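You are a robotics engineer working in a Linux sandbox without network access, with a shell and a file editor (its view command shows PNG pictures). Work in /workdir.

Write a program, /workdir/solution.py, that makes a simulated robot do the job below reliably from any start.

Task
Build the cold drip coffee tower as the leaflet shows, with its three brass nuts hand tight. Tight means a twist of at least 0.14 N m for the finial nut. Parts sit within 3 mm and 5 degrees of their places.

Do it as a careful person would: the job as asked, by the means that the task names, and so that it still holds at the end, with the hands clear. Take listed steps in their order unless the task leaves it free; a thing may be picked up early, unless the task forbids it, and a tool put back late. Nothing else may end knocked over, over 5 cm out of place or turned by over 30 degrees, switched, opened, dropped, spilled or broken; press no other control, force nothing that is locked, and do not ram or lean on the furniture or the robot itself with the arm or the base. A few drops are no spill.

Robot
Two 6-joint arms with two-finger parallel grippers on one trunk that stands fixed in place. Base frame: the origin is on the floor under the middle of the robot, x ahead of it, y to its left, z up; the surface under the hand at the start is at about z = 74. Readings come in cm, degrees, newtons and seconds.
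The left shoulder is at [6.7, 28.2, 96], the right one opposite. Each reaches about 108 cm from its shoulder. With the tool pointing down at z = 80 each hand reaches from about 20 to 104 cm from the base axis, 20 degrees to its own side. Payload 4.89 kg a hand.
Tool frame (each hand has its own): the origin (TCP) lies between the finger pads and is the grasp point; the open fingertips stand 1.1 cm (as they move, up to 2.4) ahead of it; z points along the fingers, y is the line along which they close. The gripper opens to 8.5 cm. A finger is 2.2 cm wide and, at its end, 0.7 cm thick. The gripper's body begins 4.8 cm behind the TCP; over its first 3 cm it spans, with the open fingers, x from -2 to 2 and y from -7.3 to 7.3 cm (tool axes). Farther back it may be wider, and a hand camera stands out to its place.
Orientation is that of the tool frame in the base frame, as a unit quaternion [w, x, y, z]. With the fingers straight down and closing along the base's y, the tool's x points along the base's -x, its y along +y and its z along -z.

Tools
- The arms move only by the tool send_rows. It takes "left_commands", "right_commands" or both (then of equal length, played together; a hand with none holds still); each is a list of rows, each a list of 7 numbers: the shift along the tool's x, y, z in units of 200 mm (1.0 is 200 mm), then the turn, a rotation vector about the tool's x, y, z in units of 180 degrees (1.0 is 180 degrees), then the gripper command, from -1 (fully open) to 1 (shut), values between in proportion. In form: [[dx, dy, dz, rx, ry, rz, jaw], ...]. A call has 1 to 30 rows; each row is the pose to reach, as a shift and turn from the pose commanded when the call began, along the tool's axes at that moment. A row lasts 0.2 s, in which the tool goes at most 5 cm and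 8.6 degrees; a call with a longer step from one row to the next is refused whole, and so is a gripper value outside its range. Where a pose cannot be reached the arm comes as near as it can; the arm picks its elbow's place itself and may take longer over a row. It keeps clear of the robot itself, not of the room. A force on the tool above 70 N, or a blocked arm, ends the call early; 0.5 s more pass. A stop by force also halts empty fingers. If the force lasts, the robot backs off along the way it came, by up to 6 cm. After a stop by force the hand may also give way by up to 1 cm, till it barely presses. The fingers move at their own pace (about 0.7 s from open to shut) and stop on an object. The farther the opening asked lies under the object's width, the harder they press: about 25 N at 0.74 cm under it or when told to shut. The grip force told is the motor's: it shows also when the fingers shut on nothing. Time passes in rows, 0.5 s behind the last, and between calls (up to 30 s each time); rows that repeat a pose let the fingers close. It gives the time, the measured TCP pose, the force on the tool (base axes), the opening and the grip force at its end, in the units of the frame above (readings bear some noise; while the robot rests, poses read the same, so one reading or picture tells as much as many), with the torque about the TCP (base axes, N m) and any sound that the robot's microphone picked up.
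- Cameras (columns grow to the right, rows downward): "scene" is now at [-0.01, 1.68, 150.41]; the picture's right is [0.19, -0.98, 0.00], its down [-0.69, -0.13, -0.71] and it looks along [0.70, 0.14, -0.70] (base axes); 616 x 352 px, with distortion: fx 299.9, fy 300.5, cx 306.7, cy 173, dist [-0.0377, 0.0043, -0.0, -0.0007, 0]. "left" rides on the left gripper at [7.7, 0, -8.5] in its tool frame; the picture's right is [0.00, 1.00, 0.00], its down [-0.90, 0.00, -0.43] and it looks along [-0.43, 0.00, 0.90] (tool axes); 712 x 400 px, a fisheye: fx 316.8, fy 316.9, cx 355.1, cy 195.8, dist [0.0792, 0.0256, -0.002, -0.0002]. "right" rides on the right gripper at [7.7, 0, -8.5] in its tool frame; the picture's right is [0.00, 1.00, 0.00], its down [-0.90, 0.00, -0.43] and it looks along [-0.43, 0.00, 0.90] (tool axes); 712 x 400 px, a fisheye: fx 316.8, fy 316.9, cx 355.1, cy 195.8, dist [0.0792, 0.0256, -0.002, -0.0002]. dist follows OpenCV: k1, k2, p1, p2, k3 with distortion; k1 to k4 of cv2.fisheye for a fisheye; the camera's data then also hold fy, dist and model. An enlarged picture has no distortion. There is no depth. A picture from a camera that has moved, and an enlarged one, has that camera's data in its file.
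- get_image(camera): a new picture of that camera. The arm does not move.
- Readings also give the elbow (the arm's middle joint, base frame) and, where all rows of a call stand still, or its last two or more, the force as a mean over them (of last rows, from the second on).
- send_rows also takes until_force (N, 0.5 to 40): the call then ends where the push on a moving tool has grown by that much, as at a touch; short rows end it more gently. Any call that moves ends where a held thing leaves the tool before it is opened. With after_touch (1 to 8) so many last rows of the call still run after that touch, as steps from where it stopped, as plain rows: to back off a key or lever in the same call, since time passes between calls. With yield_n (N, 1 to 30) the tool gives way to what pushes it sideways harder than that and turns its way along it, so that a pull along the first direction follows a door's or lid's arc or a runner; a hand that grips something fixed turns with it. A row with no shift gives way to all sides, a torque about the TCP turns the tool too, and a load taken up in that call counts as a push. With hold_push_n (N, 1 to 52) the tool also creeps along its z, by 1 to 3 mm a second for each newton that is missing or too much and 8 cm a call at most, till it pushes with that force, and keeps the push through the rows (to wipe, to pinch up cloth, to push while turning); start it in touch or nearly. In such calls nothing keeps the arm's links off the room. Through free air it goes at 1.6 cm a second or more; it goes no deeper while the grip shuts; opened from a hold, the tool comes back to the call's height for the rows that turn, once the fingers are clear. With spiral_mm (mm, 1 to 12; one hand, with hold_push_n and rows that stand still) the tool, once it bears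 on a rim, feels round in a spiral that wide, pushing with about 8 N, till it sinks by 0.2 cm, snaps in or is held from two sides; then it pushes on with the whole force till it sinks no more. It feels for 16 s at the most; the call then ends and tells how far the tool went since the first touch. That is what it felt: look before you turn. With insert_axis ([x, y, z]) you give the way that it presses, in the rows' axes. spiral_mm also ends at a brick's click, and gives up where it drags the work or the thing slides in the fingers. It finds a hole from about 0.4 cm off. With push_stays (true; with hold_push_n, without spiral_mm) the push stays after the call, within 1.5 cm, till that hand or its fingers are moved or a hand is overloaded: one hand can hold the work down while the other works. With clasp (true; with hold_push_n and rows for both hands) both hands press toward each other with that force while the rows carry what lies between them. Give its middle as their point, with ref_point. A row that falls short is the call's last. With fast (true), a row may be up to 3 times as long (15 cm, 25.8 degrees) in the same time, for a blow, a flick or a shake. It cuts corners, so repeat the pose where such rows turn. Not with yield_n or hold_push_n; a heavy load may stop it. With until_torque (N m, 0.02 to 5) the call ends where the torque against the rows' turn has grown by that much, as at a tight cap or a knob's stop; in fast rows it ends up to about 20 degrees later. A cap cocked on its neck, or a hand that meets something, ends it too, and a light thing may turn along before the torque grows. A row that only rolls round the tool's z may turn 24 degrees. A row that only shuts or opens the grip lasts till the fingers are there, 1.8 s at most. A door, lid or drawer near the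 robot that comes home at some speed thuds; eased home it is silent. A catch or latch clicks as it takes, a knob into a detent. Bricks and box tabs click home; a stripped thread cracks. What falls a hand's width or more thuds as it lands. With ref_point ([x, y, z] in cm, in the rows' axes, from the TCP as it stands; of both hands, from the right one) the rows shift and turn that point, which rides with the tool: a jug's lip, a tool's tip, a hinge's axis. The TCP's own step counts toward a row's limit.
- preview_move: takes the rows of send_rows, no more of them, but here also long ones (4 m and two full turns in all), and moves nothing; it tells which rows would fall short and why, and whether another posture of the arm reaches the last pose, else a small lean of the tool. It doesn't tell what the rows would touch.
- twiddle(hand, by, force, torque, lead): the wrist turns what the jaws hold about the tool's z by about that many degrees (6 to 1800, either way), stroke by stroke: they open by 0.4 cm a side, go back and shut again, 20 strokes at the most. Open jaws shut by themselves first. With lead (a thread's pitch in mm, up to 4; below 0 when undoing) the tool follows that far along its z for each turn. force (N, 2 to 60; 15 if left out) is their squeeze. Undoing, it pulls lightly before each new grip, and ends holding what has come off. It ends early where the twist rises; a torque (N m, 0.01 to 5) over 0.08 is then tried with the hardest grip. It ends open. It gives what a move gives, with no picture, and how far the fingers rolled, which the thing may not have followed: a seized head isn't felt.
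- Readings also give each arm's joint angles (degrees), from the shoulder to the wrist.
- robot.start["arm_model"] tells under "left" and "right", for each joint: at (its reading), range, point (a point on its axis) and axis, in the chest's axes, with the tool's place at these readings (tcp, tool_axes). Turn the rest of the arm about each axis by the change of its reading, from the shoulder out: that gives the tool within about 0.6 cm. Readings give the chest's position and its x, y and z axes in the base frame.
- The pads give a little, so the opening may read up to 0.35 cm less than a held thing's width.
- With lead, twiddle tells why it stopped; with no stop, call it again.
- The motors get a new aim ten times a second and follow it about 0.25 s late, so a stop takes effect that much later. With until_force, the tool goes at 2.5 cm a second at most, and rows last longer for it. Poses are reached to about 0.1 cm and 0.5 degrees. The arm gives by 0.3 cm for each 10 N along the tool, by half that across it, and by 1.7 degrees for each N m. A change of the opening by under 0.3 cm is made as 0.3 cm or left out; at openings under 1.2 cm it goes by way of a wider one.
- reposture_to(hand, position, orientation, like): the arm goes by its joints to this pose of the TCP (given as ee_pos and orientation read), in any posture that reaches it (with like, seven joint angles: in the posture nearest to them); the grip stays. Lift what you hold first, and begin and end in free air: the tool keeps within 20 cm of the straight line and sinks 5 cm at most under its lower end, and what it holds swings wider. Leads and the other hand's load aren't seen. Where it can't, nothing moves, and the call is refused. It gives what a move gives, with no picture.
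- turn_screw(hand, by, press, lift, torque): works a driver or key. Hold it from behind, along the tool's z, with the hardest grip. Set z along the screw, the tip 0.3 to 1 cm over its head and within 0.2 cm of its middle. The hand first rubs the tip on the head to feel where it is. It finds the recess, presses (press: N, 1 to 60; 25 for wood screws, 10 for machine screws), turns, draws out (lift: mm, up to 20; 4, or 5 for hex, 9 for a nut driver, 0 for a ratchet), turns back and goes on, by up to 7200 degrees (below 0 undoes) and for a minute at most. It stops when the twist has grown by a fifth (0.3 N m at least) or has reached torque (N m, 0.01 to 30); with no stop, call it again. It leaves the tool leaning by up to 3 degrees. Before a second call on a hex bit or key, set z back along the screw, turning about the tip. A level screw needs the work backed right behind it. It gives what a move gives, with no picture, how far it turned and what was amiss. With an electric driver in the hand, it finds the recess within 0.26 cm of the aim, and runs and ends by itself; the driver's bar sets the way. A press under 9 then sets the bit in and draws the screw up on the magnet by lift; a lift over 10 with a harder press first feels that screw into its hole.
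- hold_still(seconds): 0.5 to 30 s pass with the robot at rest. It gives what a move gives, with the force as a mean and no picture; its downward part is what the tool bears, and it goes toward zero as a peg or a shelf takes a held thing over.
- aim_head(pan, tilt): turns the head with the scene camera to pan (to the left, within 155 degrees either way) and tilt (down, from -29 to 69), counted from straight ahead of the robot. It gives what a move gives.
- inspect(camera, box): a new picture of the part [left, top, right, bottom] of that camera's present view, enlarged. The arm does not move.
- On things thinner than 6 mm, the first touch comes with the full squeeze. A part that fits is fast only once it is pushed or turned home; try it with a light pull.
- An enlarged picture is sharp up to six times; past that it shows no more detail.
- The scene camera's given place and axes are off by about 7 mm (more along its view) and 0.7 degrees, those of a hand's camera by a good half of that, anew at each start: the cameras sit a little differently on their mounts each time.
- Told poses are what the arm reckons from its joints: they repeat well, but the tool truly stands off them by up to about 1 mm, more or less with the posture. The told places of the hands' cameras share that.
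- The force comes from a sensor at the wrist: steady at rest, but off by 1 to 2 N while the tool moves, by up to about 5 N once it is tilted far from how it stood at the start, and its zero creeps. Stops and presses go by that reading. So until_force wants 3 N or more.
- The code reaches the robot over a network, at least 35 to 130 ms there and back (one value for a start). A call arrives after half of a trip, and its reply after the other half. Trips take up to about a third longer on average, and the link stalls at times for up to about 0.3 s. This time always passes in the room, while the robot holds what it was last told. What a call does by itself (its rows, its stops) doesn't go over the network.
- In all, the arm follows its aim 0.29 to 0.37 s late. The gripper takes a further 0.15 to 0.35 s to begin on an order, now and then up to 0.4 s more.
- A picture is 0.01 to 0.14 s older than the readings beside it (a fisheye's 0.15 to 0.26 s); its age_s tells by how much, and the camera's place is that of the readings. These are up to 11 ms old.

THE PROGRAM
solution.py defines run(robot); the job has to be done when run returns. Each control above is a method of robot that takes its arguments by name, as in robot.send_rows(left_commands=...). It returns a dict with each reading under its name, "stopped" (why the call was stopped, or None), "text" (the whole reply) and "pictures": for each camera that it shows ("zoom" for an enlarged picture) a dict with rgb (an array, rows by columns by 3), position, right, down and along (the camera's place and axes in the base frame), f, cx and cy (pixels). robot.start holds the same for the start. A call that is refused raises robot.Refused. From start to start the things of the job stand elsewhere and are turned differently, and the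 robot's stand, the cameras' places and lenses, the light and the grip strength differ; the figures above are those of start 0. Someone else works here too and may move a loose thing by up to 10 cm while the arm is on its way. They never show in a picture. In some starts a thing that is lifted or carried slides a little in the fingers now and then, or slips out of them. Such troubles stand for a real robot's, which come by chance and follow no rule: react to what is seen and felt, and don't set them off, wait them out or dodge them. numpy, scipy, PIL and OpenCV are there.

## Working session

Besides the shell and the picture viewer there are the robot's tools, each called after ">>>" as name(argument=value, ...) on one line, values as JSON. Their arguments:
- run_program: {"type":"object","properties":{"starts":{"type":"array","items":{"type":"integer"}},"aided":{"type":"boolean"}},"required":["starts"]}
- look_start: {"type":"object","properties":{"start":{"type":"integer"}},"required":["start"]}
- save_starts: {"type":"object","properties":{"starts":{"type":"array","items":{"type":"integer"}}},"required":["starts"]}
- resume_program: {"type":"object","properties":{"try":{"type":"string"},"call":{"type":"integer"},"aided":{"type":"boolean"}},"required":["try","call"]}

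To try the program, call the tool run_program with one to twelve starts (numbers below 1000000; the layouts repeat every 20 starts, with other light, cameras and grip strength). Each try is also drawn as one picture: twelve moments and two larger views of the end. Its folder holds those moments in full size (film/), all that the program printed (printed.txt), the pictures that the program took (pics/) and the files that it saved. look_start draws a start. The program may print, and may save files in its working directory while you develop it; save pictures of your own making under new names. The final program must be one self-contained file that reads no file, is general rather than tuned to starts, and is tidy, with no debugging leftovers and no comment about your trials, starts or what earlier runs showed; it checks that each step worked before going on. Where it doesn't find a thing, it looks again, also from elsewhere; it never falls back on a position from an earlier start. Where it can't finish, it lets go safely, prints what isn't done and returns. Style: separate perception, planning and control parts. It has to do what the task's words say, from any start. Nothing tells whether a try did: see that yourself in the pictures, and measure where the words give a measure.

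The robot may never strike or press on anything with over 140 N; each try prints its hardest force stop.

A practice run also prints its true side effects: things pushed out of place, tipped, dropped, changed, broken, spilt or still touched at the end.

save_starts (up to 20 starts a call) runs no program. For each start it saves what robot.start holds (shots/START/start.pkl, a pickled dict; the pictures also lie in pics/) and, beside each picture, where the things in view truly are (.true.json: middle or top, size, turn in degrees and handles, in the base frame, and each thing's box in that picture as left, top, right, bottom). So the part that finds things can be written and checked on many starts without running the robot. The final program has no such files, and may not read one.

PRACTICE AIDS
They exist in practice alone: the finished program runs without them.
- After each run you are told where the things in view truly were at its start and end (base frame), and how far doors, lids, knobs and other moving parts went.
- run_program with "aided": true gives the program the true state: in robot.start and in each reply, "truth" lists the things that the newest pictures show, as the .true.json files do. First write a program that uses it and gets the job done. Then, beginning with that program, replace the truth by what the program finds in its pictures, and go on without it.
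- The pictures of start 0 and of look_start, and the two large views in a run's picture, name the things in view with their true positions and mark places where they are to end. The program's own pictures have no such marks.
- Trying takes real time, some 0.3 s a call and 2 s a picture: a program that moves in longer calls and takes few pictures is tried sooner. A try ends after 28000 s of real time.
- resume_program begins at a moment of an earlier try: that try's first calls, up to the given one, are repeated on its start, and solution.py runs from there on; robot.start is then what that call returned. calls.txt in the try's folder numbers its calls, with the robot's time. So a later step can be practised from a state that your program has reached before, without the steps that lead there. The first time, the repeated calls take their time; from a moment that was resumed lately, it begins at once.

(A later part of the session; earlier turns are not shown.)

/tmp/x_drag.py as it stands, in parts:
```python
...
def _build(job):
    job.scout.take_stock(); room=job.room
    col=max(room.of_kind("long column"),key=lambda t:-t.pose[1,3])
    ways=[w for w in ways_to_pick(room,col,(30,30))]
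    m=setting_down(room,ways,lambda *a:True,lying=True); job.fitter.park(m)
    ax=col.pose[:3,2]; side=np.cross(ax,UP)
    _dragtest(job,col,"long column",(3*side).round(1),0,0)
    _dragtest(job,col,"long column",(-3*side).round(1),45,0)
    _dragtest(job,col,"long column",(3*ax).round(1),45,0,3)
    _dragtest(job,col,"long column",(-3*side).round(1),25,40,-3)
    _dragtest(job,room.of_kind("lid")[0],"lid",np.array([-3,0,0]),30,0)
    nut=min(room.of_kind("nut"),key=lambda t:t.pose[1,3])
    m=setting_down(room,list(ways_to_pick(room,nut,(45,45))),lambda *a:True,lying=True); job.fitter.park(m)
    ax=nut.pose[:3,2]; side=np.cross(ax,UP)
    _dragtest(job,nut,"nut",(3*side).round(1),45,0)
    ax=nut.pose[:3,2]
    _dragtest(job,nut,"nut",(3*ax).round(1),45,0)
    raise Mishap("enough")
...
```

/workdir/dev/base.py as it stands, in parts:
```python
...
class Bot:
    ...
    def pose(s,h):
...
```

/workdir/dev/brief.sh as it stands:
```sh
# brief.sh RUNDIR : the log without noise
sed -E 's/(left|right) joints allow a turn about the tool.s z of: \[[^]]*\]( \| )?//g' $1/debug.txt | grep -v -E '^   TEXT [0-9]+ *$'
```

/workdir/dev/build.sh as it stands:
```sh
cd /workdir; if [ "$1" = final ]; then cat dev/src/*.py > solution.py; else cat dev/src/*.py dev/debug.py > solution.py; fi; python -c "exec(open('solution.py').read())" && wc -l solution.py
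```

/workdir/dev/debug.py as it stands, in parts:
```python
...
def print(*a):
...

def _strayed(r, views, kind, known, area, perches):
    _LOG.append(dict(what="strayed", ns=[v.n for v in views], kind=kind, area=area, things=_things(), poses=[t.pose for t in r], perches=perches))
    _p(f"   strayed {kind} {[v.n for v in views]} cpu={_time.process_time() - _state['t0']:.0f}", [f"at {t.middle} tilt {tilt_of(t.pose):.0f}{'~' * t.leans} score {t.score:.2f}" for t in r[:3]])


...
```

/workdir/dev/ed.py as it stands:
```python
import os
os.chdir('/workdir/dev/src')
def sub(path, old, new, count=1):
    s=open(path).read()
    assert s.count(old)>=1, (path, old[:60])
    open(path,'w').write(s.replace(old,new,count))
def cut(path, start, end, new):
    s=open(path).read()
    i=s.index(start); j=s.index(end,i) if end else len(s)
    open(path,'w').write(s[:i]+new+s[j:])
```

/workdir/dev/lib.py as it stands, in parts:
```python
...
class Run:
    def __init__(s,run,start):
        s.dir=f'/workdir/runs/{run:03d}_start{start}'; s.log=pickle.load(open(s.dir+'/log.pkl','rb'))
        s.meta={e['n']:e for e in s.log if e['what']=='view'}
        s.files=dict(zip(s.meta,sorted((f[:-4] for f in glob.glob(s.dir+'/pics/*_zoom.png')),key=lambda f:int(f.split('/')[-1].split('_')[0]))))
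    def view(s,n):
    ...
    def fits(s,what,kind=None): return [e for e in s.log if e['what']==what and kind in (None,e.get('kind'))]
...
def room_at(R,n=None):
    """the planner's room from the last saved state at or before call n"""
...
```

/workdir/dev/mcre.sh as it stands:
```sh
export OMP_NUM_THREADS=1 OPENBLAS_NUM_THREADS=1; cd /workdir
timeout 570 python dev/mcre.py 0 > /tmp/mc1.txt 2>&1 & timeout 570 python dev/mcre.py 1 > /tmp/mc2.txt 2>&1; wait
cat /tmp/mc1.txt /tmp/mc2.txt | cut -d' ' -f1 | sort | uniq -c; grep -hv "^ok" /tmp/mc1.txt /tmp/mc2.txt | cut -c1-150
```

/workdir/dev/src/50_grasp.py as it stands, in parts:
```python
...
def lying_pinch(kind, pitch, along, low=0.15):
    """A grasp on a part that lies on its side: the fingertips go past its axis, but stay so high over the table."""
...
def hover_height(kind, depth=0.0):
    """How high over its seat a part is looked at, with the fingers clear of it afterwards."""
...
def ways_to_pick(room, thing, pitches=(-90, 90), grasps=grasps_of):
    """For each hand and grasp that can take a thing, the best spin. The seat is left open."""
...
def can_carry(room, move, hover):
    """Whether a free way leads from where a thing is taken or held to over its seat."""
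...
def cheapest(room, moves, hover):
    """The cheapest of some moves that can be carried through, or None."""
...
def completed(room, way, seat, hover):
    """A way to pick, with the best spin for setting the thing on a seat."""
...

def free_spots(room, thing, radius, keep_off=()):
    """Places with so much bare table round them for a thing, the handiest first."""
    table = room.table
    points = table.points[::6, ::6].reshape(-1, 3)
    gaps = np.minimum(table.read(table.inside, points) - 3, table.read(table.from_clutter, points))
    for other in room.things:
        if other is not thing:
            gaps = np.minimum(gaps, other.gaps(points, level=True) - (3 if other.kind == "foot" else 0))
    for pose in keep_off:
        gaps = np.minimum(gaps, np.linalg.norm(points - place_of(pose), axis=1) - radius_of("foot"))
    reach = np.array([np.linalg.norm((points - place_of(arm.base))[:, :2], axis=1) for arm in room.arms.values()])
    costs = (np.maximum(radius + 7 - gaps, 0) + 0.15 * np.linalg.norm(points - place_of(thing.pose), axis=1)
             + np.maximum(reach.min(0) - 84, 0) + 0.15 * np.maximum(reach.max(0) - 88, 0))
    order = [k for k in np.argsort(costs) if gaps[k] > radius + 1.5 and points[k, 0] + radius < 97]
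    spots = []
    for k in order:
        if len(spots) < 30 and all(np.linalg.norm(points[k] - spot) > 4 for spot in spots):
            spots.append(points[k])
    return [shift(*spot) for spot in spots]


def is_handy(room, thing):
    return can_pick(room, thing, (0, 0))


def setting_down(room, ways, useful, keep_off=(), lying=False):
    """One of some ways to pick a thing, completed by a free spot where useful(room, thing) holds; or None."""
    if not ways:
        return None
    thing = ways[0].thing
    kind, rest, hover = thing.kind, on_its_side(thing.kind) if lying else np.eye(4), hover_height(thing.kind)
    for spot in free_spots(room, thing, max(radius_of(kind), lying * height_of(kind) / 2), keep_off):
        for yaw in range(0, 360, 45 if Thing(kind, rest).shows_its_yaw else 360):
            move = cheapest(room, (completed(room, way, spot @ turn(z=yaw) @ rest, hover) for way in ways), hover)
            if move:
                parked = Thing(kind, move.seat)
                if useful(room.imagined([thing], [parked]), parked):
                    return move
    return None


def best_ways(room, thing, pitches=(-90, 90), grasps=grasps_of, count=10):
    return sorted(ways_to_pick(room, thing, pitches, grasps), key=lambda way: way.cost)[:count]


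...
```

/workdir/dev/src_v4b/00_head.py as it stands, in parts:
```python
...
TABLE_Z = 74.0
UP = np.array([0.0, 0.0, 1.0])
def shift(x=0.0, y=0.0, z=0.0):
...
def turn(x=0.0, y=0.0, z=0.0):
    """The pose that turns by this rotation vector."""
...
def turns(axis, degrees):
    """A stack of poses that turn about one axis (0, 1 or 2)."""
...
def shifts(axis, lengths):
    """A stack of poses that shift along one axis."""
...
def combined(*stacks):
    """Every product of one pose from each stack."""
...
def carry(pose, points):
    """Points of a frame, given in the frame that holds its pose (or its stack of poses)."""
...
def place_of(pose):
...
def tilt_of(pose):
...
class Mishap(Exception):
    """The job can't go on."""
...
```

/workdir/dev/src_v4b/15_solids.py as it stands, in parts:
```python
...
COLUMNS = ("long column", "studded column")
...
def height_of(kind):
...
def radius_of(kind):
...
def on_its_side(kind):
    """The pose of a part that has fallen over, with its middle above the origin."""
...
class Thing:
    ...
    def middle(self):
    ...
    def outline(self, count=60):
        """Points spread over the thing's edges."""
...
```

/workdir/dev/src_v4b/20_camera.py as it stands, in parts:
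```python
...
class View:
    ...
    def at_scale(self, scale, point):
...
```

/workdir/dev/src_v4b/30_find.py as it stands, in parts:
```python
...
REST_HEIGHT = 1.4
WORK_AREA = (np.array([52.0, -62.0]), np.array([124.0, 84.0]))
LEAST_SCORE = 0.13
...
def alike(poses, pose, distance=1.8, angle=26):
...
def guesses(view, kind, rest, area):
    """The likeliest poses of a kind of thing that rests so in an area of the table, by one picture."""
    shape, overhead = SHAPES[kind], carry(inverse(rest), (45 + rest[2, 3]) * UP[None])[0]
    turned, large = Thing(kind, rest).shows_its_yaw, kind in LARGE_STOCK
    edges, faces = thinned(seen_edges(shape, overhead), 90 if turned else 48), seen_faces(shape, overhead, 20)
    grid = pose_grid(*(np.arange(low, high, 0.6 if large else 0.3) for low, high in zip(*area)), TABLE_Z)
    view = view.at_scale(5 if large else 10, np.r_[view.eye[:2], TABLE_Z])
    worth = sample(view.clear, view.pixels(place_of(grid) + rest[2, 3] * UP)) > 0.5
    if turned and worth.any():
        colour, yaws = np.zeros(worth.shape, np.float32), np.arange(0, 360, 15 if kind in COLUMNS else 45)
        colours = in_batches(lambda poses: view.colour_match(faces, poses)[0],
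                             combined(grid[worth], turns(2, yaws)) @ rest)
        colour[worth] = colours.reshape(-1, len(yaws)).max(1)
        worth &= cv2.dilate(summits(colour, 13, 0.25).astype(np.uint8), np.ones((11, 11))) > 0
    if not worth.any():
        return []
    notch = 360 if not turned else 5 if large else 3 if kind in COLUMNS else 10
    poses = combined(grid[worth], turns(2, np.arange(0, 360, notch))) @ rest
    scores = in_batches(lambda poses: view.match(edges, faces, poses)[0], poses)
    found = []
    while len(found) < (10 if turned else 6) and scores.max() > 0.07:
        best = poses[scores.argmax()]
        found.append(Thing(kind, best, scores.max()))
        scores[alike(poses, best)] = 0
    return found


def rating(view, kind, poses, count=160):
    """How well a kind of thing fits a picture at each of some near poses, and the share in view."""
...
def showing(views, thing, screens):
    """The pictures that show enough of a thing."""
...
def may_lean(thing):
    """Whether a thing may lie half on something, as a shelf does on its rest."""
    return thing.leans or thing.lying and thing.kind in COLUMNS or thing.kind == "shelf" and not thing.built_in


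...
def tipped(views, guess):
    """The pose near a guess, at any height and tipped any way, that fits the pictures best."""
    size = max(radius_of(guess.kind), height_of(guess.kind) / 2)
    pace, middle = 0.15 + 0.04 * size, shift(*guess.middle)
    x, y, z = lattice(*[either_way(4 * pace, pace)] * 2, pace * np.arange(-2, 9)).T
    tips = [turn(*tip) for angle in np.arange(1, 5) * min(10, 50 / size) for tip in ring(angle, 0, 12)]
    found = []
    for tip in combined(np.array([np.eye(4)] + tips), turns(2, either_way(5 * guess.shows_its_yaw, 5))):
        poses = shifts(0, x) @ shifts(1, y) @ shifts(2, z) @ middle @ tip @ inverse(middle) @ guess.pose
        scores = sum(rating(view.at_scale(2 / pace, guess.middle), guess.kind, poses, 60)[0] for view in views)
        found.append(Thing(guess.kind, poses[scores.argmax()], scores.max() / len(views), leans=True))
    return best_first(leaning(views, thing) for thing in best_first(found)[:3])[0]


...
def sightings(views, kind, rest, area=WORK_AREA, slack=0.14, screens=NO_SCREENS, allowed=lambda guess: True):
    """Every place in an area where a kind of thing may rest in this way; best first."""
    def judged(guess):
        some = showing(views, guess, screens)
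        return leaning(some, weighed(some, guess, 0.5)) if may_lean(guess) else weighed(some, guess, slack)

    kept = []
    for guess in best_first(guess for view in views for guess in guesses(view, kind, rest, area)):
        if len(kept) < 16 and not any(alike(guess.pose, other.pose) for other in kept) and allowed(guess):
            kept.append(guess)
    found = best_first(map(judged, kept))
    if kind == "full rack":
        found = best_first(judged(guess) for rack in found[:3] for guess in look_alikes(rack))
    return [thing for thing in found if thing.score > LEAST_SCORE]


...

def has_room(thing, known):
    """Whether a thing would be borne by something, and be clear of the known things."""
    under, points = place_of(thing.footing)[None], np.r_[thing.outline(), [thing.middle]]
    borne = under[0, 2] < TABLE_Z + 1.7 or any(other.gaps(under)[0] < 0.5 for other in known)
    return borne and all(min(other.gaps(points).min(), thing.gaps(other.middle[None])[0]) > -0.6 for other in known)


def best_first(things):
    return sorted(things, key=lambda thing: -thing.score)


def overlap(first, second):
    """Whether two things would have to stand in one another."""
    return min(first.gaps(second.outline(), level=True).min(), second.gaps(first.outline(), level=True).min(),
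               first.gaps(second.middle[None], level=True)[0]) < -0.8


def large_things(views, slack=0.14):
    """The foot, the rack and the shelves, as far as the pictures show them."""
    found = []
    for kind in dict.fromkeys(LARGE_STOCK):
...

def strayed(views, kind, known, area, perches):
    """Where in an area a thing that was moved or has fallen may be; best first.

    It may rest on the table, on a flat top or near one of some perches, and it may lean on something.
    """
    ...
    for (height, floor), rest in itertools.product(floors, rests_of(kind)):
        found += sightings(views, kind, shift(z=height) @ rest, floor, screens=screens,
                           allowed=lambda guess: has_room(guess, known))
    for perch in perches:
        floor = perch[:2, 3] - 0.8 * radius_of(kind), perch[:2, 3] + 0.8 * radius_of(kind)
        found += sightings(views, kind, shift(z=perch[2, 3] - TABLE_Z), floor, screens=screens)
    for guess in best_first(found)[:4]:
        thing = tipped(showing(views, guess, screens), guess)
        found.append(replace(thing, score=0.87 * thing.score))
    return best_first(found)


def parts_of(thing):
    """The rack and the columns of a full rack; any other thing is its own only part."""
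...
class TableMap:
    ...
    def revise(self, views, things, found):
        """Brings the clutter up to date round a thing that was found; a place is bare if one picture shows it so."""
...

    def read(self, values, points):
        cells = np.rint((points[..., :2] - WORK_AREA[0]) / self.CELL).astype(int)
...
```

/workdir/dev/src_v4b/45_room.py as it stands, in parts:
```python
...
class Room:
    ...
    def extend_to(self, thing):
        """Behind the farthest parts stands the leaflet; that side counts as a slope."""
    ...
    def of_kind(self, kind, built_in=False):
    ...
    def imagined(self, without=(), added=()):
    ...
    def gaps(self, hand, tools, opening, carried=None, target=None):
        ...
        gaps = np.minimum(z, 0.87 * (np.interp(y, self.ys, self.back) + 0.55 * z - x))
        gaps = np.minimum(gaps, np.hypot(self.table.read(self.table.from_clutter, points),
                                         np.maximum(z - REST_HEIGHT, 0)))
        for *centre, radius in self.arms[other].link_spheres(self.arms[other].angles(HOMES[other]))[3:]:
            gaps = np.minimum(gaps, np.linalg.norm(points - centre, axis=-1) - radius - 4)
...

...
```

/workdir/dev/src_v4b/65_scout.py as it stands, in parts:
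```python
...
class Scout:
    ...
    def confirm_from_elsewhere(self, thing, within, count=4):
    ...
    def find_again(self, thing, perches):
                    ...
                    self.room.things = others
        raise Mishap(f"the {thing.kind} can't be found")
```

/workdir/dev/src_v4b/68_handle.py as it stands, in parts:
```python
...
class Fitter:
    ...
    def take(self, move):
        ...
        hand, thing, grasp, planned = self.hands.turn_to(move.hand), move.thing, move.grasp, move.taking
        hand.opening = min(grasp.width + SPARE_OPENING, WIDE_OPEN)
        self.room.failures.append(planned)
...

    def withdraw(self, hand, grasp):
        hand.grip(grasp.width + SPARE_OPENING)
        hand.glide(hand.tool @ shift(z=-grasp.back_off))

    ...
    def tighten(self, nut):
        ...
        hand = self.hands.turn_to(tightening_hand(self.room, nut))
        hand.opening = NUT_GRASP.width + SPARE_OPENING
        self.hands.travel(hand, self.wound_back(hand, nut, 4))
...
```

>>> resume_program(try="029_start37", call=122, aided=true)

```text
start 37: the program ran to its end; ended at 325 s after 0 calls; force stops 0; side effects: none; picture: runs/031_start37/film.png
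truly, at the start (base frame, cm): tower foot middle [82.6, 3.4, 75.7], turned -89.0 degrees; long column middle [87.2, -25.9, 82.2], turned -87.0 degrees; studded column middle [81.2, -26.2, 81.2], turned -87.0 degrees; long column middle [87.4, -31.1, 82.2], turned -87.0 degrees; studded column middle [81.4, -31.4, 81.2], turned -87.0 degrees; long column middle [87.6, -36.3, 82.2], turned -87.0 degrees; studded column middle [81.7, -36.6, 81.2], turned -87.0 degrees; tower shelf middle [68.1, 29.6, 75.7], turned 107.0 degrees; tower shelf middle [87.5, 23.7, 76.0], turned -94.0 degrees; carafe middle [94.7, 38.8, 78.0], turned 153.0 degrees; carafe funnel middle [82.9, 35.7, 75.0], turned -4.0 degrees; filter holder middle [71.7, 45.1, 75.5], turned -179.0 degrees; filter disc middle [82.7, -11.4, 75.1], turned -69.0 degrees; amber grounds barrel middle [104.7, -32.6, 76.9], turned -59.0 degrees; drip spreader middle [77.9, -46.0, 74.8], turned 67.0 degrees; drip valve middle [62.1, -12.6, 75.7], turned 101.0 degrees
truly, at the end (base frame, cm): tower foot middle [74.4, 1.4, 75.7], turned -49.0 degrees; long column middle [87.2, -25.9, 82.2], turned -87.0 degrees; studded column middle [81.2, -26.2, 81.2], turned -87.0 degrees; long column middle [87.4, -31.1, 82.2], turned -87.0 degrees; studded column middle [81.4, -31.4, 81.2], turned -87.0 degrees; long column middle [87.6, -36.3, 82.2], turned -87.0 degrees; studded column middle [81.7, -36.6, 81.2], turned -87.0 degrees; tower shelf middle [68.1, 29.6, 75.7], turned 107.0 degrees; tower shelf middle [87.5, 23.7, 76.0], turned -94.0 degrees; carafe middle [73.7, 0.7, 80.0], turned 127.0 degrees; carafe funnel middle [73.7, 0.8, 84.1], turned -82.0 degrees; filter holder middle [71.7, 45.1, 75.5], turned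 -179.0 degrees; filter disc middle [82.7, -11.4, 75.1], turned -69.0 degrees; amber grounds barrel middle [104.7, -32.6, 76.9], turned -59.0 degrees; drip spreader middle [77.9, -46.0, 74.8], turned 67.0 degrees; drip valve middle [62.1, -12.6, 75.7], turned 101.0 degrees
Traceback (most recent call last):
  File "solution.py", line 2500, in run
    _run(_Spy(robot))
    ~~~~^^^^^^^^^^^^^
  File "solution.py", line 2325, in run
    part()
    ~~~~^^
  File "solution.py", line 2530, in _build
    m=setting_down(room,ways,lambda *a:True,lying=True); job.fitter.park(m)
                                                         ~~~~~~~~~~~~~~~^^^
  File "solution.py", line 2357, in outer
    if before: before(*a, **k)
               ~~~~~~^^^^^^^^^
  File "solution.py", line 2431, in _moving
    _p(f"[{_state['n']} t={_state['t']:.0f} cpu={_time.process_time() - _state['t0']:.0f}] {'FIT' if stage else 'PARK'} {move.thing.kind} {move.hand} pitch {move.grasp.pitch} from {place_of(move.thing.pose)} to {place_of(move.seat)}")
                                                                                                                         ^^^^^^^^^^
AttributeError: 'NoneType' object has no attribute 'thing'
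```

```bash
cd /workdir; sed -i 's|ways=\[w for w in ways_to_pick(room,col,(30,30))\]|ways=list(ways_to_pick(room,col,grasps=lambda t:[lying_pinch(t.kind,p,9.5) for p in (45,-45,52,-52)]))|; s|list(ways_to_pick(room,nut,(45,45)))|list(ways_to_pick(room,nut,grasps=lambda t:[lying_pinch(t.kind,p,1.3) for p in (45,-45)]))|' /tmp/x_drag.py
cat > /tmp/a.py <<'EOF'
exec(open('/workdir/dev/lib.py').read())
R=Run(29,37); room,st=room_at(R,122)
col=max(room.of_kind("long column"),key=lambda t:-t.pose[1,3])
ways=list(ways_to_pick(room,col,grasps=lambda t:[lying_pinch(t.kind,p,9.5) for p in (45,-45,52,-52)])); print(len(ways))
m=setting_down(room,ways,lambda *a:True,lying=True); print(m and m.seat)
nut=min(room.of_kind("nut"),key=lambda t:t.pose[1,3])
ways=list(ways_to_pick(room,nut,grasps=lambda t:[lying_pinch(t.kind,p,1.3) for p in (45,-45)])); print(len(ways))
m=setting_down(room,ways,lambda *a:True,lying=True); print(m and m.seat)
EOF
python /tmp/a.py; python dev/mkresume.py 29 37 122 /tmp/x_drag.py
```

```text
4
None
4
[[  0.     -0.707   0.707  70.281]
 [  0.      0.707   0.707 -22.119]
 [ -1.      0.      0.     75.08 ]
 [  0.      0.      0.      1.   ]]
2504 solution.py
```

```bash
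cd /workdir; cat > /tmp/a.py <<'EOF'
exec(open('/workdir/dev/lib.py').read())
R=Run(29,37); room,st=room_at(R,122)
col=max(room.of_kind("long column"),key=lambda t:-t.pose[1,3])
for r in (7.25,5,3): print(r,[place_of(p)[:2].round().tolist() for p in free_spots(room,col,r)])
ways=list(ways_to_pick(room,col,grasps=lambda t:[lying_pinch(t.kind,p,9.5) for p in (45,-45,52,-52)])); print([(w.hand,w.grasp.pitch) for w in ways])
for spot in free_spots(room,col,7.25)[:3]:
  for yaw in range(0,360,45):
    ms=[completed(room,w,spot@turn(z=yaw)@on_its_side(col.kind),hover_height(col.kind)) for w in ways]
    print(yaw,[(round(m.cost,1),np.isfinite(m.cost) and can_carry(room,m,hover_height(col.kind))) for m in ms])
EOF
python /tmp/a.py | sed 's/np.float64//g; s/np.False_/F/g' | cut -c1-400
```

```text
7.25 [[88.0, 44.0], [88.0, 48.0], [83.0, 41.0], [83.0, 51.0]]
5 [[71.0, -21.0], [71.0, -26.0], [71.0, -38.0], [69.0, -43.0], [69.0, -48.0], [88.0, -48.0], [88.0, 44.0], [88.0, 48.0], [83.0, 41.0], [88.0, 39.0], [83.0, 46.0], [83.0, 51.0], [78.0, 53.0], [88.0, 53.0]]
3 [[71.0, -21.0], [71.0, -26.0], [71.0, -38.0], [76.0, -19.0], [71.0, -31.0], [69.0, -43.0], [66.0, -24.0], [69.0, -16.0], [81.0, -19.0], [88.0, -45.0], [86.0, -19.0], [69.0, -48.0], [66.0, -38.0], [93.0, -45.0], [90.0, -16.0], [86.0, 41.0], [90.0, 41.0], [88.0, 10.0], [86.0, 46.0], [81.0, 39.0], [90.0, 46.0], [83.0, 51.0], [88.0, 51.0], [86.0, 36.0], [81.0, 44.0], [90.0, 36.0], [78.0, 53.0], [66.
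[('right', 45), ('right', -45), ('right', 52), ('right', -52)]
0 [((inf), F), ((inf), F), ((inf), F), ((inf), F)]
45 [((inf), F), ((inf), F), ((inf), F), ((inf), F)]
90 [((inf), F), ((inf), F), ((inf), F), ((inf), F)]
135 [((inf), F), ((inf), F), ((inf), F), ((inf), F)]
180 [((inf), F), ((inf), F), ((inf), F), ((inf), F)]
225 [((inf), F), ((inf), F), ((inf), F), ((inf), F)]
270 [((inf), F), ((inf), F), ((inf), F), ((inf), F)]
315 [((inf), F), ((inf), F), ((inf), F), ((inf), F)]
0 [((inf), F), ((inf), F), ((inf), F), ((inf), F)]
45 [((inf), F), ((inf), F), ((inf), F), ((inf), F)]
90 [((inf), F), ((inf), F), ((inf), F), ((inf), F)]
135 [((inf), F), ((inf), F), ((inf), F), ((inf), F)]
180 [((inf), F), ((inf), F), ((inf), F), ((inf), F)]
225 [((inf), F), ((inf), F), ((inf), F), ((inf), F)]
270 [((inf), F), ((inf), F), ((inf), F), ((inf), F)]
315 [((inf), F), ((inf), F), ((inf), F), ((inf), F)]
0 [((inf), F), ((inf), F), ((inf), F), ((inf), F)]
45 [((inf), F), ((inf), F), ((inf), F), ((inf), F)]
90 [((inf), F), ((inf), F), ((inf), F), ((inf), F)]
135 [((inf), F), ((inf), F), ((inf), F), ((inf), F)]
180 [((inf), F), ((inf), F), ((inf), F), ((inf), F)]
225 [((inf), F), ((inf), F), ((inf), F), ((inf), F)]
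270 [((inf), F), ((inf), F), ((inf), F), ((inf), F)]
315 [((inf), F), ((inf), F), ((inf), F), ((inf), F)]
```

```bash
cd /workdir; cat > /tmp/e.py <<'EOF'
exec(open('/workdir/dev/ed.py').read())
cut('50_grasp.py','def free_spots','def is_handy','''def free_seats(room, thing, lying, keep_off):
    """Poses in which a thing may stand or lie on bare table, the handiest first."""
    table, radius, rest = room.table, radius_of(thing.kind), on_its_side(thing.kind) if lying else np.eye(4)
    yaws = np.arange(0, 360, 45 if Thing(thing.kind, rest).shows_its_yaw else 360)
    places = table.points[::6, ::6].reshape(-1, 3)
    seats = combined(shifts(0, places[:, 0]) @ shifts(1, places[:, 1]) @ shift(z=TABLE_Z), turns(2, yaws)) @ rest
    axes = carry(seats, np.linspace(0, height_of(thing.kind), 1 + 4 * lying)[:, None] * UP)
    gaps = np.minimum(table.read(table.inside, axes) - 3, table.read(table.from_clutter, axes))
    for other in room.things:
        if other is not thing:
            gaps = np.minimum(gaps, other.gaps(axes, level=True) - (3 if other.kind == "foot" else 0))
    for pose in keep_off:
        gaps = np.minimum(gaps, np.linalg.norm(axes - place_of(pose), axis=-1) - radius_of("foot"))
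    gaps, middles = gaps.min(1) - radius, axes.mean(1)
    reach = np.array([np.linalg.norm((middles - place_of(arm.base))[:, :2], axis=1) for arm in room.arms.values()])
    costs = (np.maximum(7 - gaps, 0) + 0.15 * np.linalg.norm(middles - place_of(thing.pose), axis=1)
             + np.maximum(reach.min(0) - 84, 0) + 0.15 * np.maximum(reach.max(0) - 88, 0))
    costs[(gaps < 1.5) | (axes[..., 0].max(1) + radius > 97)] = np.inf
    for _ in range(30 * len(yaws)):
        if np.isfinite(costs.min()):
            yield seats[costs.argmin()]
            costs[alike(seats, seats[costs.argmin()], 4)] = np.inf


''')
cut('50_grasp.py','''    thing = ways[0].thing
''','def best_ways','''    thing = ways[0].thing
    hover = hover_height(thing.kind)
    for seat in free_seats(room, thing, lying, keep_off):
        move = cheapest(room, (completed(room, way, seat, hover) for way in ways), hover)
        if move:
            parked = Thing(thing.kind, move.seat)
            if useful(room.imagined([thing], [parked]), parked):
                return move
    return None


''')
EOF
python /tmp/e.py; grep -n "free_spots" dev/src/*.py; bash dev/mcre.sh
```

```text
     11 FAIL
     34 ok
FAIL 10_11_3183 barrel [111.8 -17.2  76.6] gap 1.9 nut t=0
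FAIL 11_18_9060 water glass [94.2  2.9 77. ] gap 7.8 foot t=0
FAIL 11_8_482 barrel [ 98.4 -10.1  76.6] gap 2.7 water glass t=0
FAIL 15_10_1308 studded column [75.5 -1.2 75. ] gap 0.4 foot t=6 stud:r stud:r15
FAIL 16_12_4884 studded column [84.5 12.  75. ] gap 0.6 foot t=2
FAIL 18_12_4680 studded column [87.3 -0.3 75. ] gap 1.4 foot t=1
FAIL 14_16_8283 nut [77.7  6.3 75.1] gap 0.2 foot t=4
FAIL 15_12_4370 studded column [84.7 -0.7 75. ] gap 0.4 nut t=1
FAIL 2_15_8243 nut [73.1 30.2 75.1] gap 0.2 foot t=3 nut:l30
FAIL 4_18_8906 water glass [100.4  18.1  77. ] gap 12.3 foot t=0
FAIL 9_11_845 studded column [84.3  9.7 80.2] gap 0.8 foot t=1 stud:r15
```

```bash
cd /workdir; sed -i 's/hand.opening = min(grasp.width + SPARE_OPENING, WIDE_OPEN)/hand.opening = min(grasp.gape, WIDE_OPEN)/; s/hand.grip(grasp.width + SPARE_OPENING)/hand.grip(grasp.gape)/; s/hand.opening = NUT_GRASP.width + SPARE_OPENING/hand.opening = NUT_GRASP.gape/' dev/src/68_handle.py; grep -n "gape\|SPARE" dev/src/*.py; python dev/mkresume.py 29 37 122 /tmp/x_drag.py
```

```text
dev/src/50_grasp.py:16:SPARE_OPENING, RELEASE_OPENING = 1.4, 0.9
dev/src/50_grasp.py:27:    spare: float = SPARE_OPENING
dev/src/50_grasp.py:30:    def gape(self):
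dev/src/50_grasp.py:122:    return askew + room.effort(hand, np.concatenate([way_in, lifted], 1), grasp.gape, target=thing)
dev/src/68_handle.py:21:        hand.opening = min(grasp.gape, WIDE_OPEN)
dev/src/68_handle.py:39:        hand.grip(grasp.gape)
dev/src/68_handle.py:181:        hand.opening = NUT_GRASP.gape
2506 solution.py
```

>>> resume_program(try="029_start37", call=122, aided=true)

```text
start 37: the program ran to its end; ended at 419 s after 36 calls; force stops 0; side effects: none; picture: runs/032_start37/film.png
truly, at the start (base frame, cm): tower foot middle [82.6, 3.4, 75.7], turned -89.0 degrees; long column middle [87.2, -25.9, 82.2], turned -87.0 degrees; studded column middle [81.2, -26.2, 81.2], turned -87.0 degrees; long column middle [87.4, -31.1, 82.2], turned -87.0 degrees; studded column middle [81.4, -31.4, 81.2], turned -87.0 degrees; long column middle [87.6, -36.3, 82.2], turned -87.0 degrees; studded column middle [81.7, -36.6, 81.2], turned -87.0 degrees; tower shelf middle [68.1, 29.6, 75.7], turned 107.0 degrees; tower shelf middle [87.5, 23.7, 76.0], turned -94.0 degrees; carafe middle [94.7, 38.8, 78.0], turned 153.0 degrees; carafe funnel middle [82.9, 35.7, 75.0], turned -4.0 degrees; filter holder middle [71.7, 45.1, 75.5], turned -179.0 degrees; filter disc middle [82.7, -11.4, 75.1], turned -69.0 degrees; amber grounds barrel middle [104.7, -32.6, 76.9], turned -59.0 degrees; drip spreader middle [77.9, -46.0, 74.8], turned 67.0 degrees; drip valve middle [62.1, -12.6, 75.7], turned 101.0 degrees
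truly, at the end (base frame, cm): tower foot middle [74.4, 1.4, 75.7], turned -49.0 degrees; long column middle [87.2, -25.9, 82.2], turned -87.0 degrees; studded column middle [81.2, -26.2, 81.2], turned -87.0 degrees; long column middle [87.4, -31.1, 82.2], turned -87.0 degrees; studded column middle [81.4, -31.4, 81.2], turned -87.0 degrees; long column middle [74.0, -26.0, 75.0], turned 86.0 degrees; studded column middle [81.7, -36.6, 81.2], turned -87.0 degrees; tower shelf middle [68.1, 29.6, 75.7], turned 107.0 degrees; tower shelf middle [87.5, 23.7, 76.0], turned -94.0 degrees; carafe middle [73.7, 0.7, 80.0], turned 127.0 degrees; carafe funnel middle [73.7, 0.8, 84.1], turned -82.0 degrees; filter holder middle [71.7, 45.1, 75.5], turned -179.0 degrees; filter disc middle [82.7, -11.4, 75.1], turned -69.0 degrees; amber grounds barrel middle [104.7, -32.6, 76.9], turned -59.0 degrees; drip spreader middle [77.9, -46.0, 74.8], turned 67.0 degrees; drip valve middle [62.1, -12.6, 75.7], turned 101.0 degrees
DRAG long column [ 3.  0. -0.] 0 [0.1 0.6 2.9] [-0.9  0.7  2.6] [([71.3, -25.9, 75.0], 91.0)] [([74.0, -26.0, 75.0], 86.0)]
Traceback (most recent call last):
  File "solution.py", line 2502, in run
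    _run(_Spy(robot))
    ~~~~^^^^^^^^^^^^^
  File "solution.py", line 2327, in run
    part()
    ~~~~^^
  File "solution.py", line 2534, in _build
    _dragtest(job,col,"long column",(3*side).round(1),0,0)
    ~~~~~~~~~^^^^^^^^^^^^^^^^^^^^^^^^^^^^^^^^^^^^^^^^^^^^^
  File "solution.py", line 2526, in _dragtest
    job.scout.find_again(thing,[])
    ~~~~~~~~~~~~~~~~~~~~^^^^^^^^^^
  File "solution.py", line 2360, in outer
    r = inner(*a, **k)
  File "solution.py", line 2018, in find_again
    for guess in strayed(views, thing.kind, others, area, perches)[:3]:
                 ~~~~~~~^^^^^^^^^^^^^^^^^^^^^^^^^^^^^^^^^^^^^^^^^^
  File "solution.py", line 2360, in outer
    r = inner(*a, **k)
  File "solution.py", line 906, in strayed
    thing = tipped(showing(views, guess, screens), guess)
  File "solution.py", line 815, in tipped
    found.append(Thing(guess.kind, poses[scores.argmax()], scores.max() / len(views), leans=True))
                                         ^^^^^^^^^^^^^
AttributeError: 'int' object has no attribute 'argmax'
```

```bash
cd /workdir; cat > /tmp/e.py <<'EOF'
exec(open('/workdir/dev/ed.py').read())
sub('30_find.py','''        thing = tipped(showing(views, guess, screens), guess)
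''','''        thing = tipped(showing(views, guess, screens) or views, guess)
''')
EOF
python /tmp/e.py; python dev/mkresume.py 29 37 122 /tmp/x_drag.py
```

```text
2506 solution.py
```

>>> resume_program(try="029_start37", call=122, aided=true)

```text
start 37: the program ran to its end; ended at 924 s after 205 calls; force stops 0; side effects: none; picture: runs/033_start37/film.png
truly, at the start (base frame, cm): tower foot middle [82.6, 3.4, 75.7], turned -89.0 degrees; long column middle [87.2, -25.9, 82.2], turned -87.0 degrees; studded column middle [81.2, -26.2, 81.2], turned -87.0 degrees; long column middle [87.4, -31.1, 82.2], turned -87.0 degrees; studded column middle [81.4, -31.4, 81.2], turned -87.0 degrees; long column middle [87.6, -36.3, 82.2], turned -87.0 degrees; studded column middle [81.7, -36.6, 81.2], turned -87.0 degrees; tower shelf middle [68.1, 29.6, 75.7], turned 107.0 degrees; tower shelf middle [87.5, 23.7, 76.0], turned -94.0 degrees; carafe middle [94.7, 38.8, 78.0], turned 153.0 degrees; carafe funnel middle [82.9, 35.7, 75.0], turned -4.0 degrees; filter holder middle [71.7, 45.1, 75.5], turned -179.0 degrees; filter disc middle [82.7, -11.4, 75.1], turned -69.0 degrees; amber grounds barrel middle [104.7, -32.6, 76.9], turned -59.0 degrees; drip spreader middle [77.9, -46.0, 74.8], turned 67.0 degrees; drip valve middle [62.1, -12.6, 75.7], turned 101.0 degrees
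truly, at the end (base frame, cm): tower foot middle [74.4, 1.4, 75.7], turned -49.0 degrees; long column middle [87.2, -25.9, 82.2], turned -87.0 degrees; studded column middle [81.2, -26.2, 81.2], turned -87.0 degrees; long column middle [87.4, -31.1, 82.2], turned -87.0 degrees; studded column middle [81.4, -31.4, 81.2], turned -87.0 degrees; long column middle [73.6, -23.0, 75.0], turned 65.0 degrees; studded column middle [81.7, -36.6, 81.2], turned -87.0 degrees; tower shelf middle [68.1, 29.6, 75.7], turned 107.0 degrees; tower shelf middle [87.5, 23.7, 76.0], turned -94.0 degrees; carafe middle [73.7, 0.7, 80.0], turned 127.0 degrees; carafe funnel middle [73.7, 0.8, 84.1], turned -82.0 degrees; filter holder middle [71.7, 45.1, 75.5], turned -179.0 degrees; filter disc middle [82.7, -11.4, 75.1], turned -69.0 degrees; amber grounds barrel middle [104.7, -32.6, 76.9], turned -59.0 degrees; drip spreader middle [77.9, -46.0, 74.8], turned 67.0 degrees; drip valve middle [62.1, -12.6, 75.7], turned 101.0 degrees
DRAG long column [ 3.  0. -0.] 0 [0.  0.6 2.7] [-0.7  0.9  2.5] [([71.3, -26.0, 75.0], 90.0)] [([73.7, -25.9, 75.0], 89.0)]
   now [ 87.24 -25.89  82.25]
DRAG long column [-3. -0.  0.] 45 [ 0.9 -0.1  1.6] [0.8 0.2 1.4] [([73.7, -25.9, 75.0], 89.0)] [([73.7, -25.9, 75.0], 89.0)]
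   now [ 73.75 -25.92  75.08]
DRAG long column [-0.  3. -0.] 45 [1.1 0.  4.3] [ 0.6 -1.   4.3] [([73.7, -25.9, 75.0], 89.0)] [([73.7, -22.9, 75.0], 89.0)]
   now [ 73.67 -22.88  74.74]
DRAG long column [-3. -0.  0.] 25 [0.5 1.4 3.9] [0.9 0.9 0.7] [([73.7, -22.9, 75.0], 89.0)] [([73.6, -23.0, 75.0], 65.0)]
   now [ 73.73 -22.98  74.9 ]
DRAG lid [-3  0  0] 30 [ 0.1 -0.1  3.3] [0.5 0.7 1. ] [] []
   now [ 94.88 -10.42  75.4 ]
DRAG nut [ 3. -0.  0.] 45 [-0.5  0.2  4.7] [-0.2  0.2  1.2] [] []
   now [ 72.01 -38.05  74.59]
DRAG nut [0.1 3.  0. ] 45 [0.6 0.2 2.1] [0.7 0.4 0.8] [] []
   now [ 72.17 -37.93  74.76]
326 Stopped: enough
327 Not done: long column, long column, long column, shelf, filter holder, filter disc, barrel, spreader, studded column, st
```

```bash
cd /workdir; bash dev/brief.sh runs/033_start37 | grep -E "search|strayed|see#|tumbled|PARK|!!" | cut -c1-250
```

```text
[122 t=0 cpu=0] PARK long column right pitch -45 from [ 87.72 -36.31  75.  ] to [ 71.2  -33.25  75.  ]
   see#125 long column at [ 87.61 -36.28  75.  ] moved [-0.11  0.04 -0.  ] rot [ 0.   -0.    2.47] score 0.84
   see#139 long column at [ 71.25 -33.18  75.  ] moved [ 0.05  0.07 -0.  ] rot [-0.08 -0.14  0.42] score 0.96
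   search long column from [ 74.25 -33.18  75.  ]
   strayed long column [150, 154, 158] cpu=18 ['at [ 88.49 -27.73  81.92] tilt 9~ score 0.55', 'at [ 88.28 -27.4   82.83] tilt 18~ score 0.52', 'at [ 87.19 -25.83  82.25] tilt 0 score 0.49']
   see#162 long column at [ 88.66 -28.99  74.76] moved [-0.4  -0.3   0.01] rot [ 0.07  0.58 -5.9 ] score 0.34
   see#166 long column at [ 88.72 -29.11  74.74] moved [-0.34 -0.42 -0.01] rot [ 0.44  0.61 -8.95] score 0.34
   see#170 long column at [ 88.92 -30.13  75.95] moved [-0.47 -0.8   0.02] rot [-0.14 -0.29 -8.96] score 0.19
   see#174 long column at [ 88.81 -30.02  75.92] moved [-0.57 -0.69 -0.02] rot [ 0.19 -0.24 -8.2 ] score 0.20
   see#177 long column at [ 87.24 -25.89  75.  ] moved [ 0.05 -0.06 -0.  ] rot [ 0.    0.   -7.28] score 0.76
   search long column from [ 84.24 -25.89  75.  ]
   strayed long column [188, 192, 195] cpu=43 ['at [ 73.76 -25.93  75.01] tilt 90 score 0.69', 'at [ 73.76 -25.93  75.01] tilt 90 score 0.68', 'at [ 73.76 -25.93  75.01] tilt 90~ score 0.59']
   see#198 long column at [ 73.65 -33.17  75.08] moved [-0.    0.01  0.06] rot [0.1  0.17 0.04] score 1.00
   search long column from [ 73.65 -30.17  75.08]
   strayed long column [209, 213, 217] cpu=63 ['at [ 73.63 -22.83  74.7 ] tilt 87 score 0.47', 'at [ 73.68 -22.84  74.75] tilt 88 score 0.45', 'at [ 73.66 -23.31  74.61] tilt 91 score 0.43']
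   see#221 long column at [ 73.55 -30.13  74.46] moved [ 0.04 -0.06  0.09] rot [-0.32  0.15 -0.02] score 0.80
   search long column from [ 70.55 -30.13  74.46]
   strayed long column [232, 236, 240] cpu=82 ['at [ 73.7  -22.89  74.81] tilt 88 score 0.34', 'at [ 73.68 -23.3   74.67] tilt 91 score 0.32', 'at [ 73.67 -22.87  74.64] tilt 90~ score 0.31']
   see#244 long column at [ 73.76 -30.23  74.73] moved [ 0.02 -0.09  0.11] rot [-0.21  0.19 -0.13] score 0.89
   search lid from [ 91.9 -10.4  74. ]
   strayed lid [256, 260, 263] cpu=85 ['at [ 94.94 -10.5   75.4 ] tilt 0 score 0.45', 'at [ 94.91 -10.45  75.43] tilt 1~ score 0.40']
   see#266 lid at [ 94.88 -10.42  74.  ] moved [-0.06  0.08  0.  ] rot [-0. -0. -0.] score 1.00
[266 t=750 cpu=86] PARK nut right pitch -45 from [ 64.44 -31.7   74.  ] to [ 68.8  -39.3   75.08]
   see#269 nut at [ 64.33 -31.82  74.  ] moved [-0.11 -0.12  0.  ] rot [ 0.  0. -0.] score 0.98
   see#282 nut at [ 68.75 -39.36  75.08] moved [-0.05 -0.06  0.  ] rot [ 0.    0.   -0.12] score 0.97
   search nut from [ 71.75 -39.36  75.08]
   strayed nut [293, 297, 301] cpu=95 ['at [ 72.06 -37.95  74.59] tilt 143~ score 0.49', 'at [ 72.06 -38.08  75.01] tilt 13~ score 0.46', 'at [ 71.95 -38.7   75.3 ] tilt 0 score 0.36']
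   see#304 nut at [ 72.03 -38.74  75.65] moved [-0.02 -0.    0.03] rot [ 0.2  -0.03 -0.01] score 0.66
   tumbled#304 at [ 72.01 -38.05  74.59] tilt 90 score 0.84
   search nut from [ 72.08 -36.35  74.59]
   strayed nut [315, 319, 323] cpu=106 ['at [ 72.1  -38.42  74.76] tilt 135~ score 0.44', 'at [ 72.14 -37.95  75.3 ] tilt 0 score 0.42', 'at [ 72.13 -37.94  74.91] tilt 42~ score 0.36']
   see#326 nut at [ 72.16 -37.57  75.66] moved [ 0.07 -0.08 -0.01] rot [ 0.15 -0.1   1.61] score 0.52
   tumbled#326 at [ 72.17 -37.93  74.76] tilt 90 score 0.85
!! Stopped: enough
!! Not done: long column, long column, long column, shelf, filter holder, filter disc, barrel, spreader, studded column, studded column, studded column, shelf, nut, nut, nut, valve, water glass, lid
```

```bash
cd /workdir; cat > /tmp/e.py <<'EOF'
exec(open('/workdir/dev/ed.py').read())
sub('30_find.py','''    return thing.leans or thing.lying and thing.kind in COLUMNS or thing.kind == "shelf" and not thing.built_in''','''    return thing.leans or thing.kind == "shelf" and not thing.built_in''')
sub('30_find.py','''        scores = sum(rating(view.at_scale(2 / pace, guess.middle), guess.kind, poses, 60)[0] for view in views)
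''','''        poses = poses[carry(poses, points)[..., 2].min(1) > TABLE_Z - pace]
        scores = sum(rating(view.at_scale(2 / pace, guess.middle), guess.kind, poses, 60)[0] for view in views)
''')
sub('30_find.py','''    found = []
    for tip in combined(''','''    found, points = [], Thing(guess.kind, np.eye(4)).outline()
    for tip in combined(''')
cut('30_find.py','def has_room','def best_first','''def has_room(thing, known):
    """Whether a thing would be borne by something, and be clear of the known things."""
    under, points = place_of(thing.footing)[None], np.r_[thing.outline(), [thing.middle]]
    borne = under[0, 2] < TABLE_Z + 1.7 or any(other.gaps(under)[0] < 0.5 for other in known)
    return borne and all(min(other.gaps(points).min(), thing.gaps(other.middle[None])[0]) > -0.6 for other in known)


def is_propped(thing, known, table):
    """Whether a tipped thing is over the table and has something to lean on."""
    points = thing.outline(300)
    gaps = [table.gaps(points).min()] + [other.gaps(points).min() for other in known]
    return points[:, 2].min() > TABLE_Z - 0.25 and min(gaps) < 0.5


def is_known(thing, known):
    """Whether a sighting is that of another thing."""
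    return any(other.gaps(thing.middle[None])[0] < -0.3 for other in known)


''')
sub('30_find.py','def strayed(views, kind, known, area, perches):','def strayed(views, kind, known, table, area, perches):')
cut('30_find.py','''        found += sightings(views, kind, shift(z=height) @ rest''','''    return best_first(found)


def parts_of''','''        found += sightings(views, kind, shift(z=height) @ rest, floor, screens=screens,
                           allowed=lambda guess: has_room(guess, known))
    for perch in perches:
        floor = perch[:2, 3] - 0.8 * radius_of(kind), perch[:2, 3] + 0.8 * radius_of(kind)
        found += sightings(views, kind, shift(z=perch[2, 3] - TABLE_Z), floor, screens=screens)
    found = [thing for thing in found if not is_known(thing, known) and showing(views, thing, screens)]
    for guess in best_first(found)[:4]:
        thing = tipped(showing(views, guess, screens), guess)
        if is_propped(thing, known, table) and not is_known(thing, known):
            found.append(replace(thing, score=0.87 * thing.score))
''')
sub('30_find.py','''    return [thing for thing in found if thing.score > LEAST_SCORE]''','''    return [thing for thing in found if thing.score > LEAST_SCORE and allowed(thing)]''')
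sub('30_find.py','''    def read(self, values, points):''','''    def gaps(self, points):
        """How far points are from the clutter."""
        return np.hypot(self.read(self.from_clutter, points), np.maximum(points[..., 2] - TABLE_Z - REST_HEIGHT, 0))

    def read(self, values, points):''')
sub('45_room.py','''        gaps = np.minimum(gaps, np.hypot(self.table.read(self.table.from_clutter, points),
                                         np.maximum(z - REST_HEIGHT, 0)))
''','''        gaps = np.minimum(gaps, self.table.gaps(points))
''')
cut('65_scout.py','''            for guess in strayed(''','''        raise Mishap(f"the {thing.kind} can't be found")''','''            likely = (guess for guess in strayed(views, thing.kind, others, self.room.table, area, perches)
                      if not any(alike(guess.pose, pose, 0.4, 6) for pose in checked))
            for guess in itertools.islice(likely, 3):
                checked.append(guess.pose)
                thing.pose, thing.leans, self.room.things = guess.pose, guess.leans, others + [thing]
                if self.confirm_from_elsewhere(thing, 1.0, 2) and not is_known(thing, others):
                    self.room.table.revise(views, others, thing)
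                    self.room.extend_to(thing)
                    return
                self.room.things = others
''')
EOF
python /tmp/e.py; sed -i 's/def _strayed(r, views, kind, known, area, perches):/def _strayed(r, views, kind, known, table, area, perches):/' dev/debug.py
python - <<'EOF'
p='/workdir/dev/lib.py'; s=open(p).read()
s=s.replace("key=lambda f:int(f.split('/')[-1].split('_')[0]))))","key=lambda f:int(f.split('/')[-1].split('_')[0]))[-len(s.meta):]))")
open(p,'w').write(s)
EOF
cat > dev/restray.py <<'EOF'
"""replays the recorded searches: restray.py PART(0/1) [run_start ...]"""
exec(open('/workdir/dev/lib.py').read())
np.set_printoptions(precision=2)
jobs=[]
for d in sorted(glob.glob('/workdir/runs/0[2-9]*')):
    name=d.split('/')[-1]
    if sys.argv[2:] and not any(name.startswith(a) for a in sys.argv[2:]): continue
    if name<'023' or name.startswith('029_start33'): continue
    try: R=Run(int(name[:3]),int(name.split('start')[1]))
    except Exception: continue
    jobs+=[(name,R,e) for e in R.fits('strayed')]
for name,R,e in jobs[int(sys.argv[1])::2]:
    room,st=room_at(R,e['ns'][0]); known=[Thing(k,p,1,b) for k,p,b,me in e['things']]; t0=time.time()
    r=strayed([R.view(n) for n in e['ns']],e['kind'],known,room.table,e.get('area',WORK_AREA),e.get('perches',[]))
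    print(name,e['ns'][0],e['kind'],f'{time.time()-t0:.0f}s',*[f"{t.middle} t{tilt_of(t.pose):.0f}{'~'*t.leans} {t.score:.2f} |" for t in r[:3]],flush=True)
EOF
export OMP_NUM_THREADS=1 OPENBLAS_NUM_THREADS=1; timeout 570 python dev/restray.py 0 > /tmp/r1.txt 2>&1 & timeout 570 python dev/restray.py 1 > /tmp/r2.txt 2>&1; wait; sort /tmp/r1.txt /tmp/r2.txt | cut -c1-190
```

```text
            ~~~~~~~^^^^^^^^^^^^^^
            ~~~~~~~^^^^^^^^^^^^^^
    room,st=room_at(R,e['ns'][0]); known=[Thing(k,p,1,b) for k,p,b,me in e['things']]; t0=time.time()
    room,st=room_at(R,e['ns'][0]); known=[Thing(k,p,1,b) for k,p,b,me in e['things']]; t0=time.time()
  File "/workdir/dev/restray.py", line 13, in <module>
  File "/workdir/dev/restray.py", line 13, in <module>
  File "<string>", line 60, in room_at
  File "<string>", line 60, in room_at
023_start1 223 filter disc 3s [ 70.95 -32.    75.1 ] t0 0.48 | [ 89.87 -42.07  77.19] t40~ 0.16 | [ 90.61 -43.82  75.1 ] t0 0.15 |
023_start1 445 nut 8s [78.08 -8.99 75.3 ] t0 0.37 | [78.34 -8.85 75.08] t90 0.32 | [77.86 -9.01 75.08] t90 0.30 |
023_start10 119 foot 17s [96.48  3.09 75.75] t0 0.63 | [96.16  2.95 75.75] t0 0.37 | [96.2   3.09 75.75] t0 0.33 |
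023_start10 151 foot 16s [92.99  2.79 75.75] t0 0.60 | [92.85  2.65 75.75] t0 0.33 | [92.85  2.79 75.75] t0 0.33 |
023_start10 174 foot 17s [91.4   2.61 75.75] t0 0.63 | [91.26  2.75 75.75] t0 0.34 | [91.26  2.47 75.75] t0 0.33 |
023_start11 601 lid 2s [85.29 -3.83 75.4 ] t0 0.29 | [ 76.5    1.01 101.6 ] t0 0.15 |
024_start22 596 lid 2s [ 80.36 -10.74  75.4 ] t0 0.40 |
024_start24 146 long column 21s [83.18  3.87 75.  ] t90 0.34 | [82.28  1.31 75.  ] t90 0.29 | [82.36  1.29 75.03] t89~ 0.27 |
024_start24 198 long column 21s [78.35 64.4  75.  ] t90 0.83 | [78.35 61.72 75.  ] t90 0.63 | [78.35 65.08 75.  ] t90 0.59 |
024_start24 269 filter holder 2s [76.17 32.61 75.55] t0 0.61 |
024_start25 119 funnel 2s [67.93 50.15 75.  ] t0 0.49 |
024_start26 242 barrel 3s [ 65.   -43.22  76.9 ] t0 0.17 |
024_start29 112 foot 17s [84.2   7.72 75.75] t0 0.60 | [84.34  7.76 75.75] t0 0.37 | [84.38  7.58 75.75] t0 0.36 |
029_start37 183 shelf 5s [68.2   0.94 76.64] t2 0.19 | [68.23  0.95 76.67] t14~ 0.17 |
029_start37 81 carafe 4s [95.86 47.52 78.  ] t0 0.46 | [95.72 48.22 78.  ] t0 0.16 | [95.04 47.18 78.  ] t0 0.13 |
030_start37 183 shelf 15s [73.75  0.03 91.08] t0 0.59 | [76.07  2.09 91.09] t0 0.49 | [74.56 -0.88 90.98] t3 0.29 |
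030_start37 438 nut 8s [94.4  21.12 75.3 ] t0 0.54 | [94.54 20.75 75.07] t141~ 0.45 | [94.55 20.77 75.02] t133~ 0.44 |
IndexError: list index out of range
IndexError: list index out of range
Traceback (most recent call last):
Traceback (most recent call last):
```

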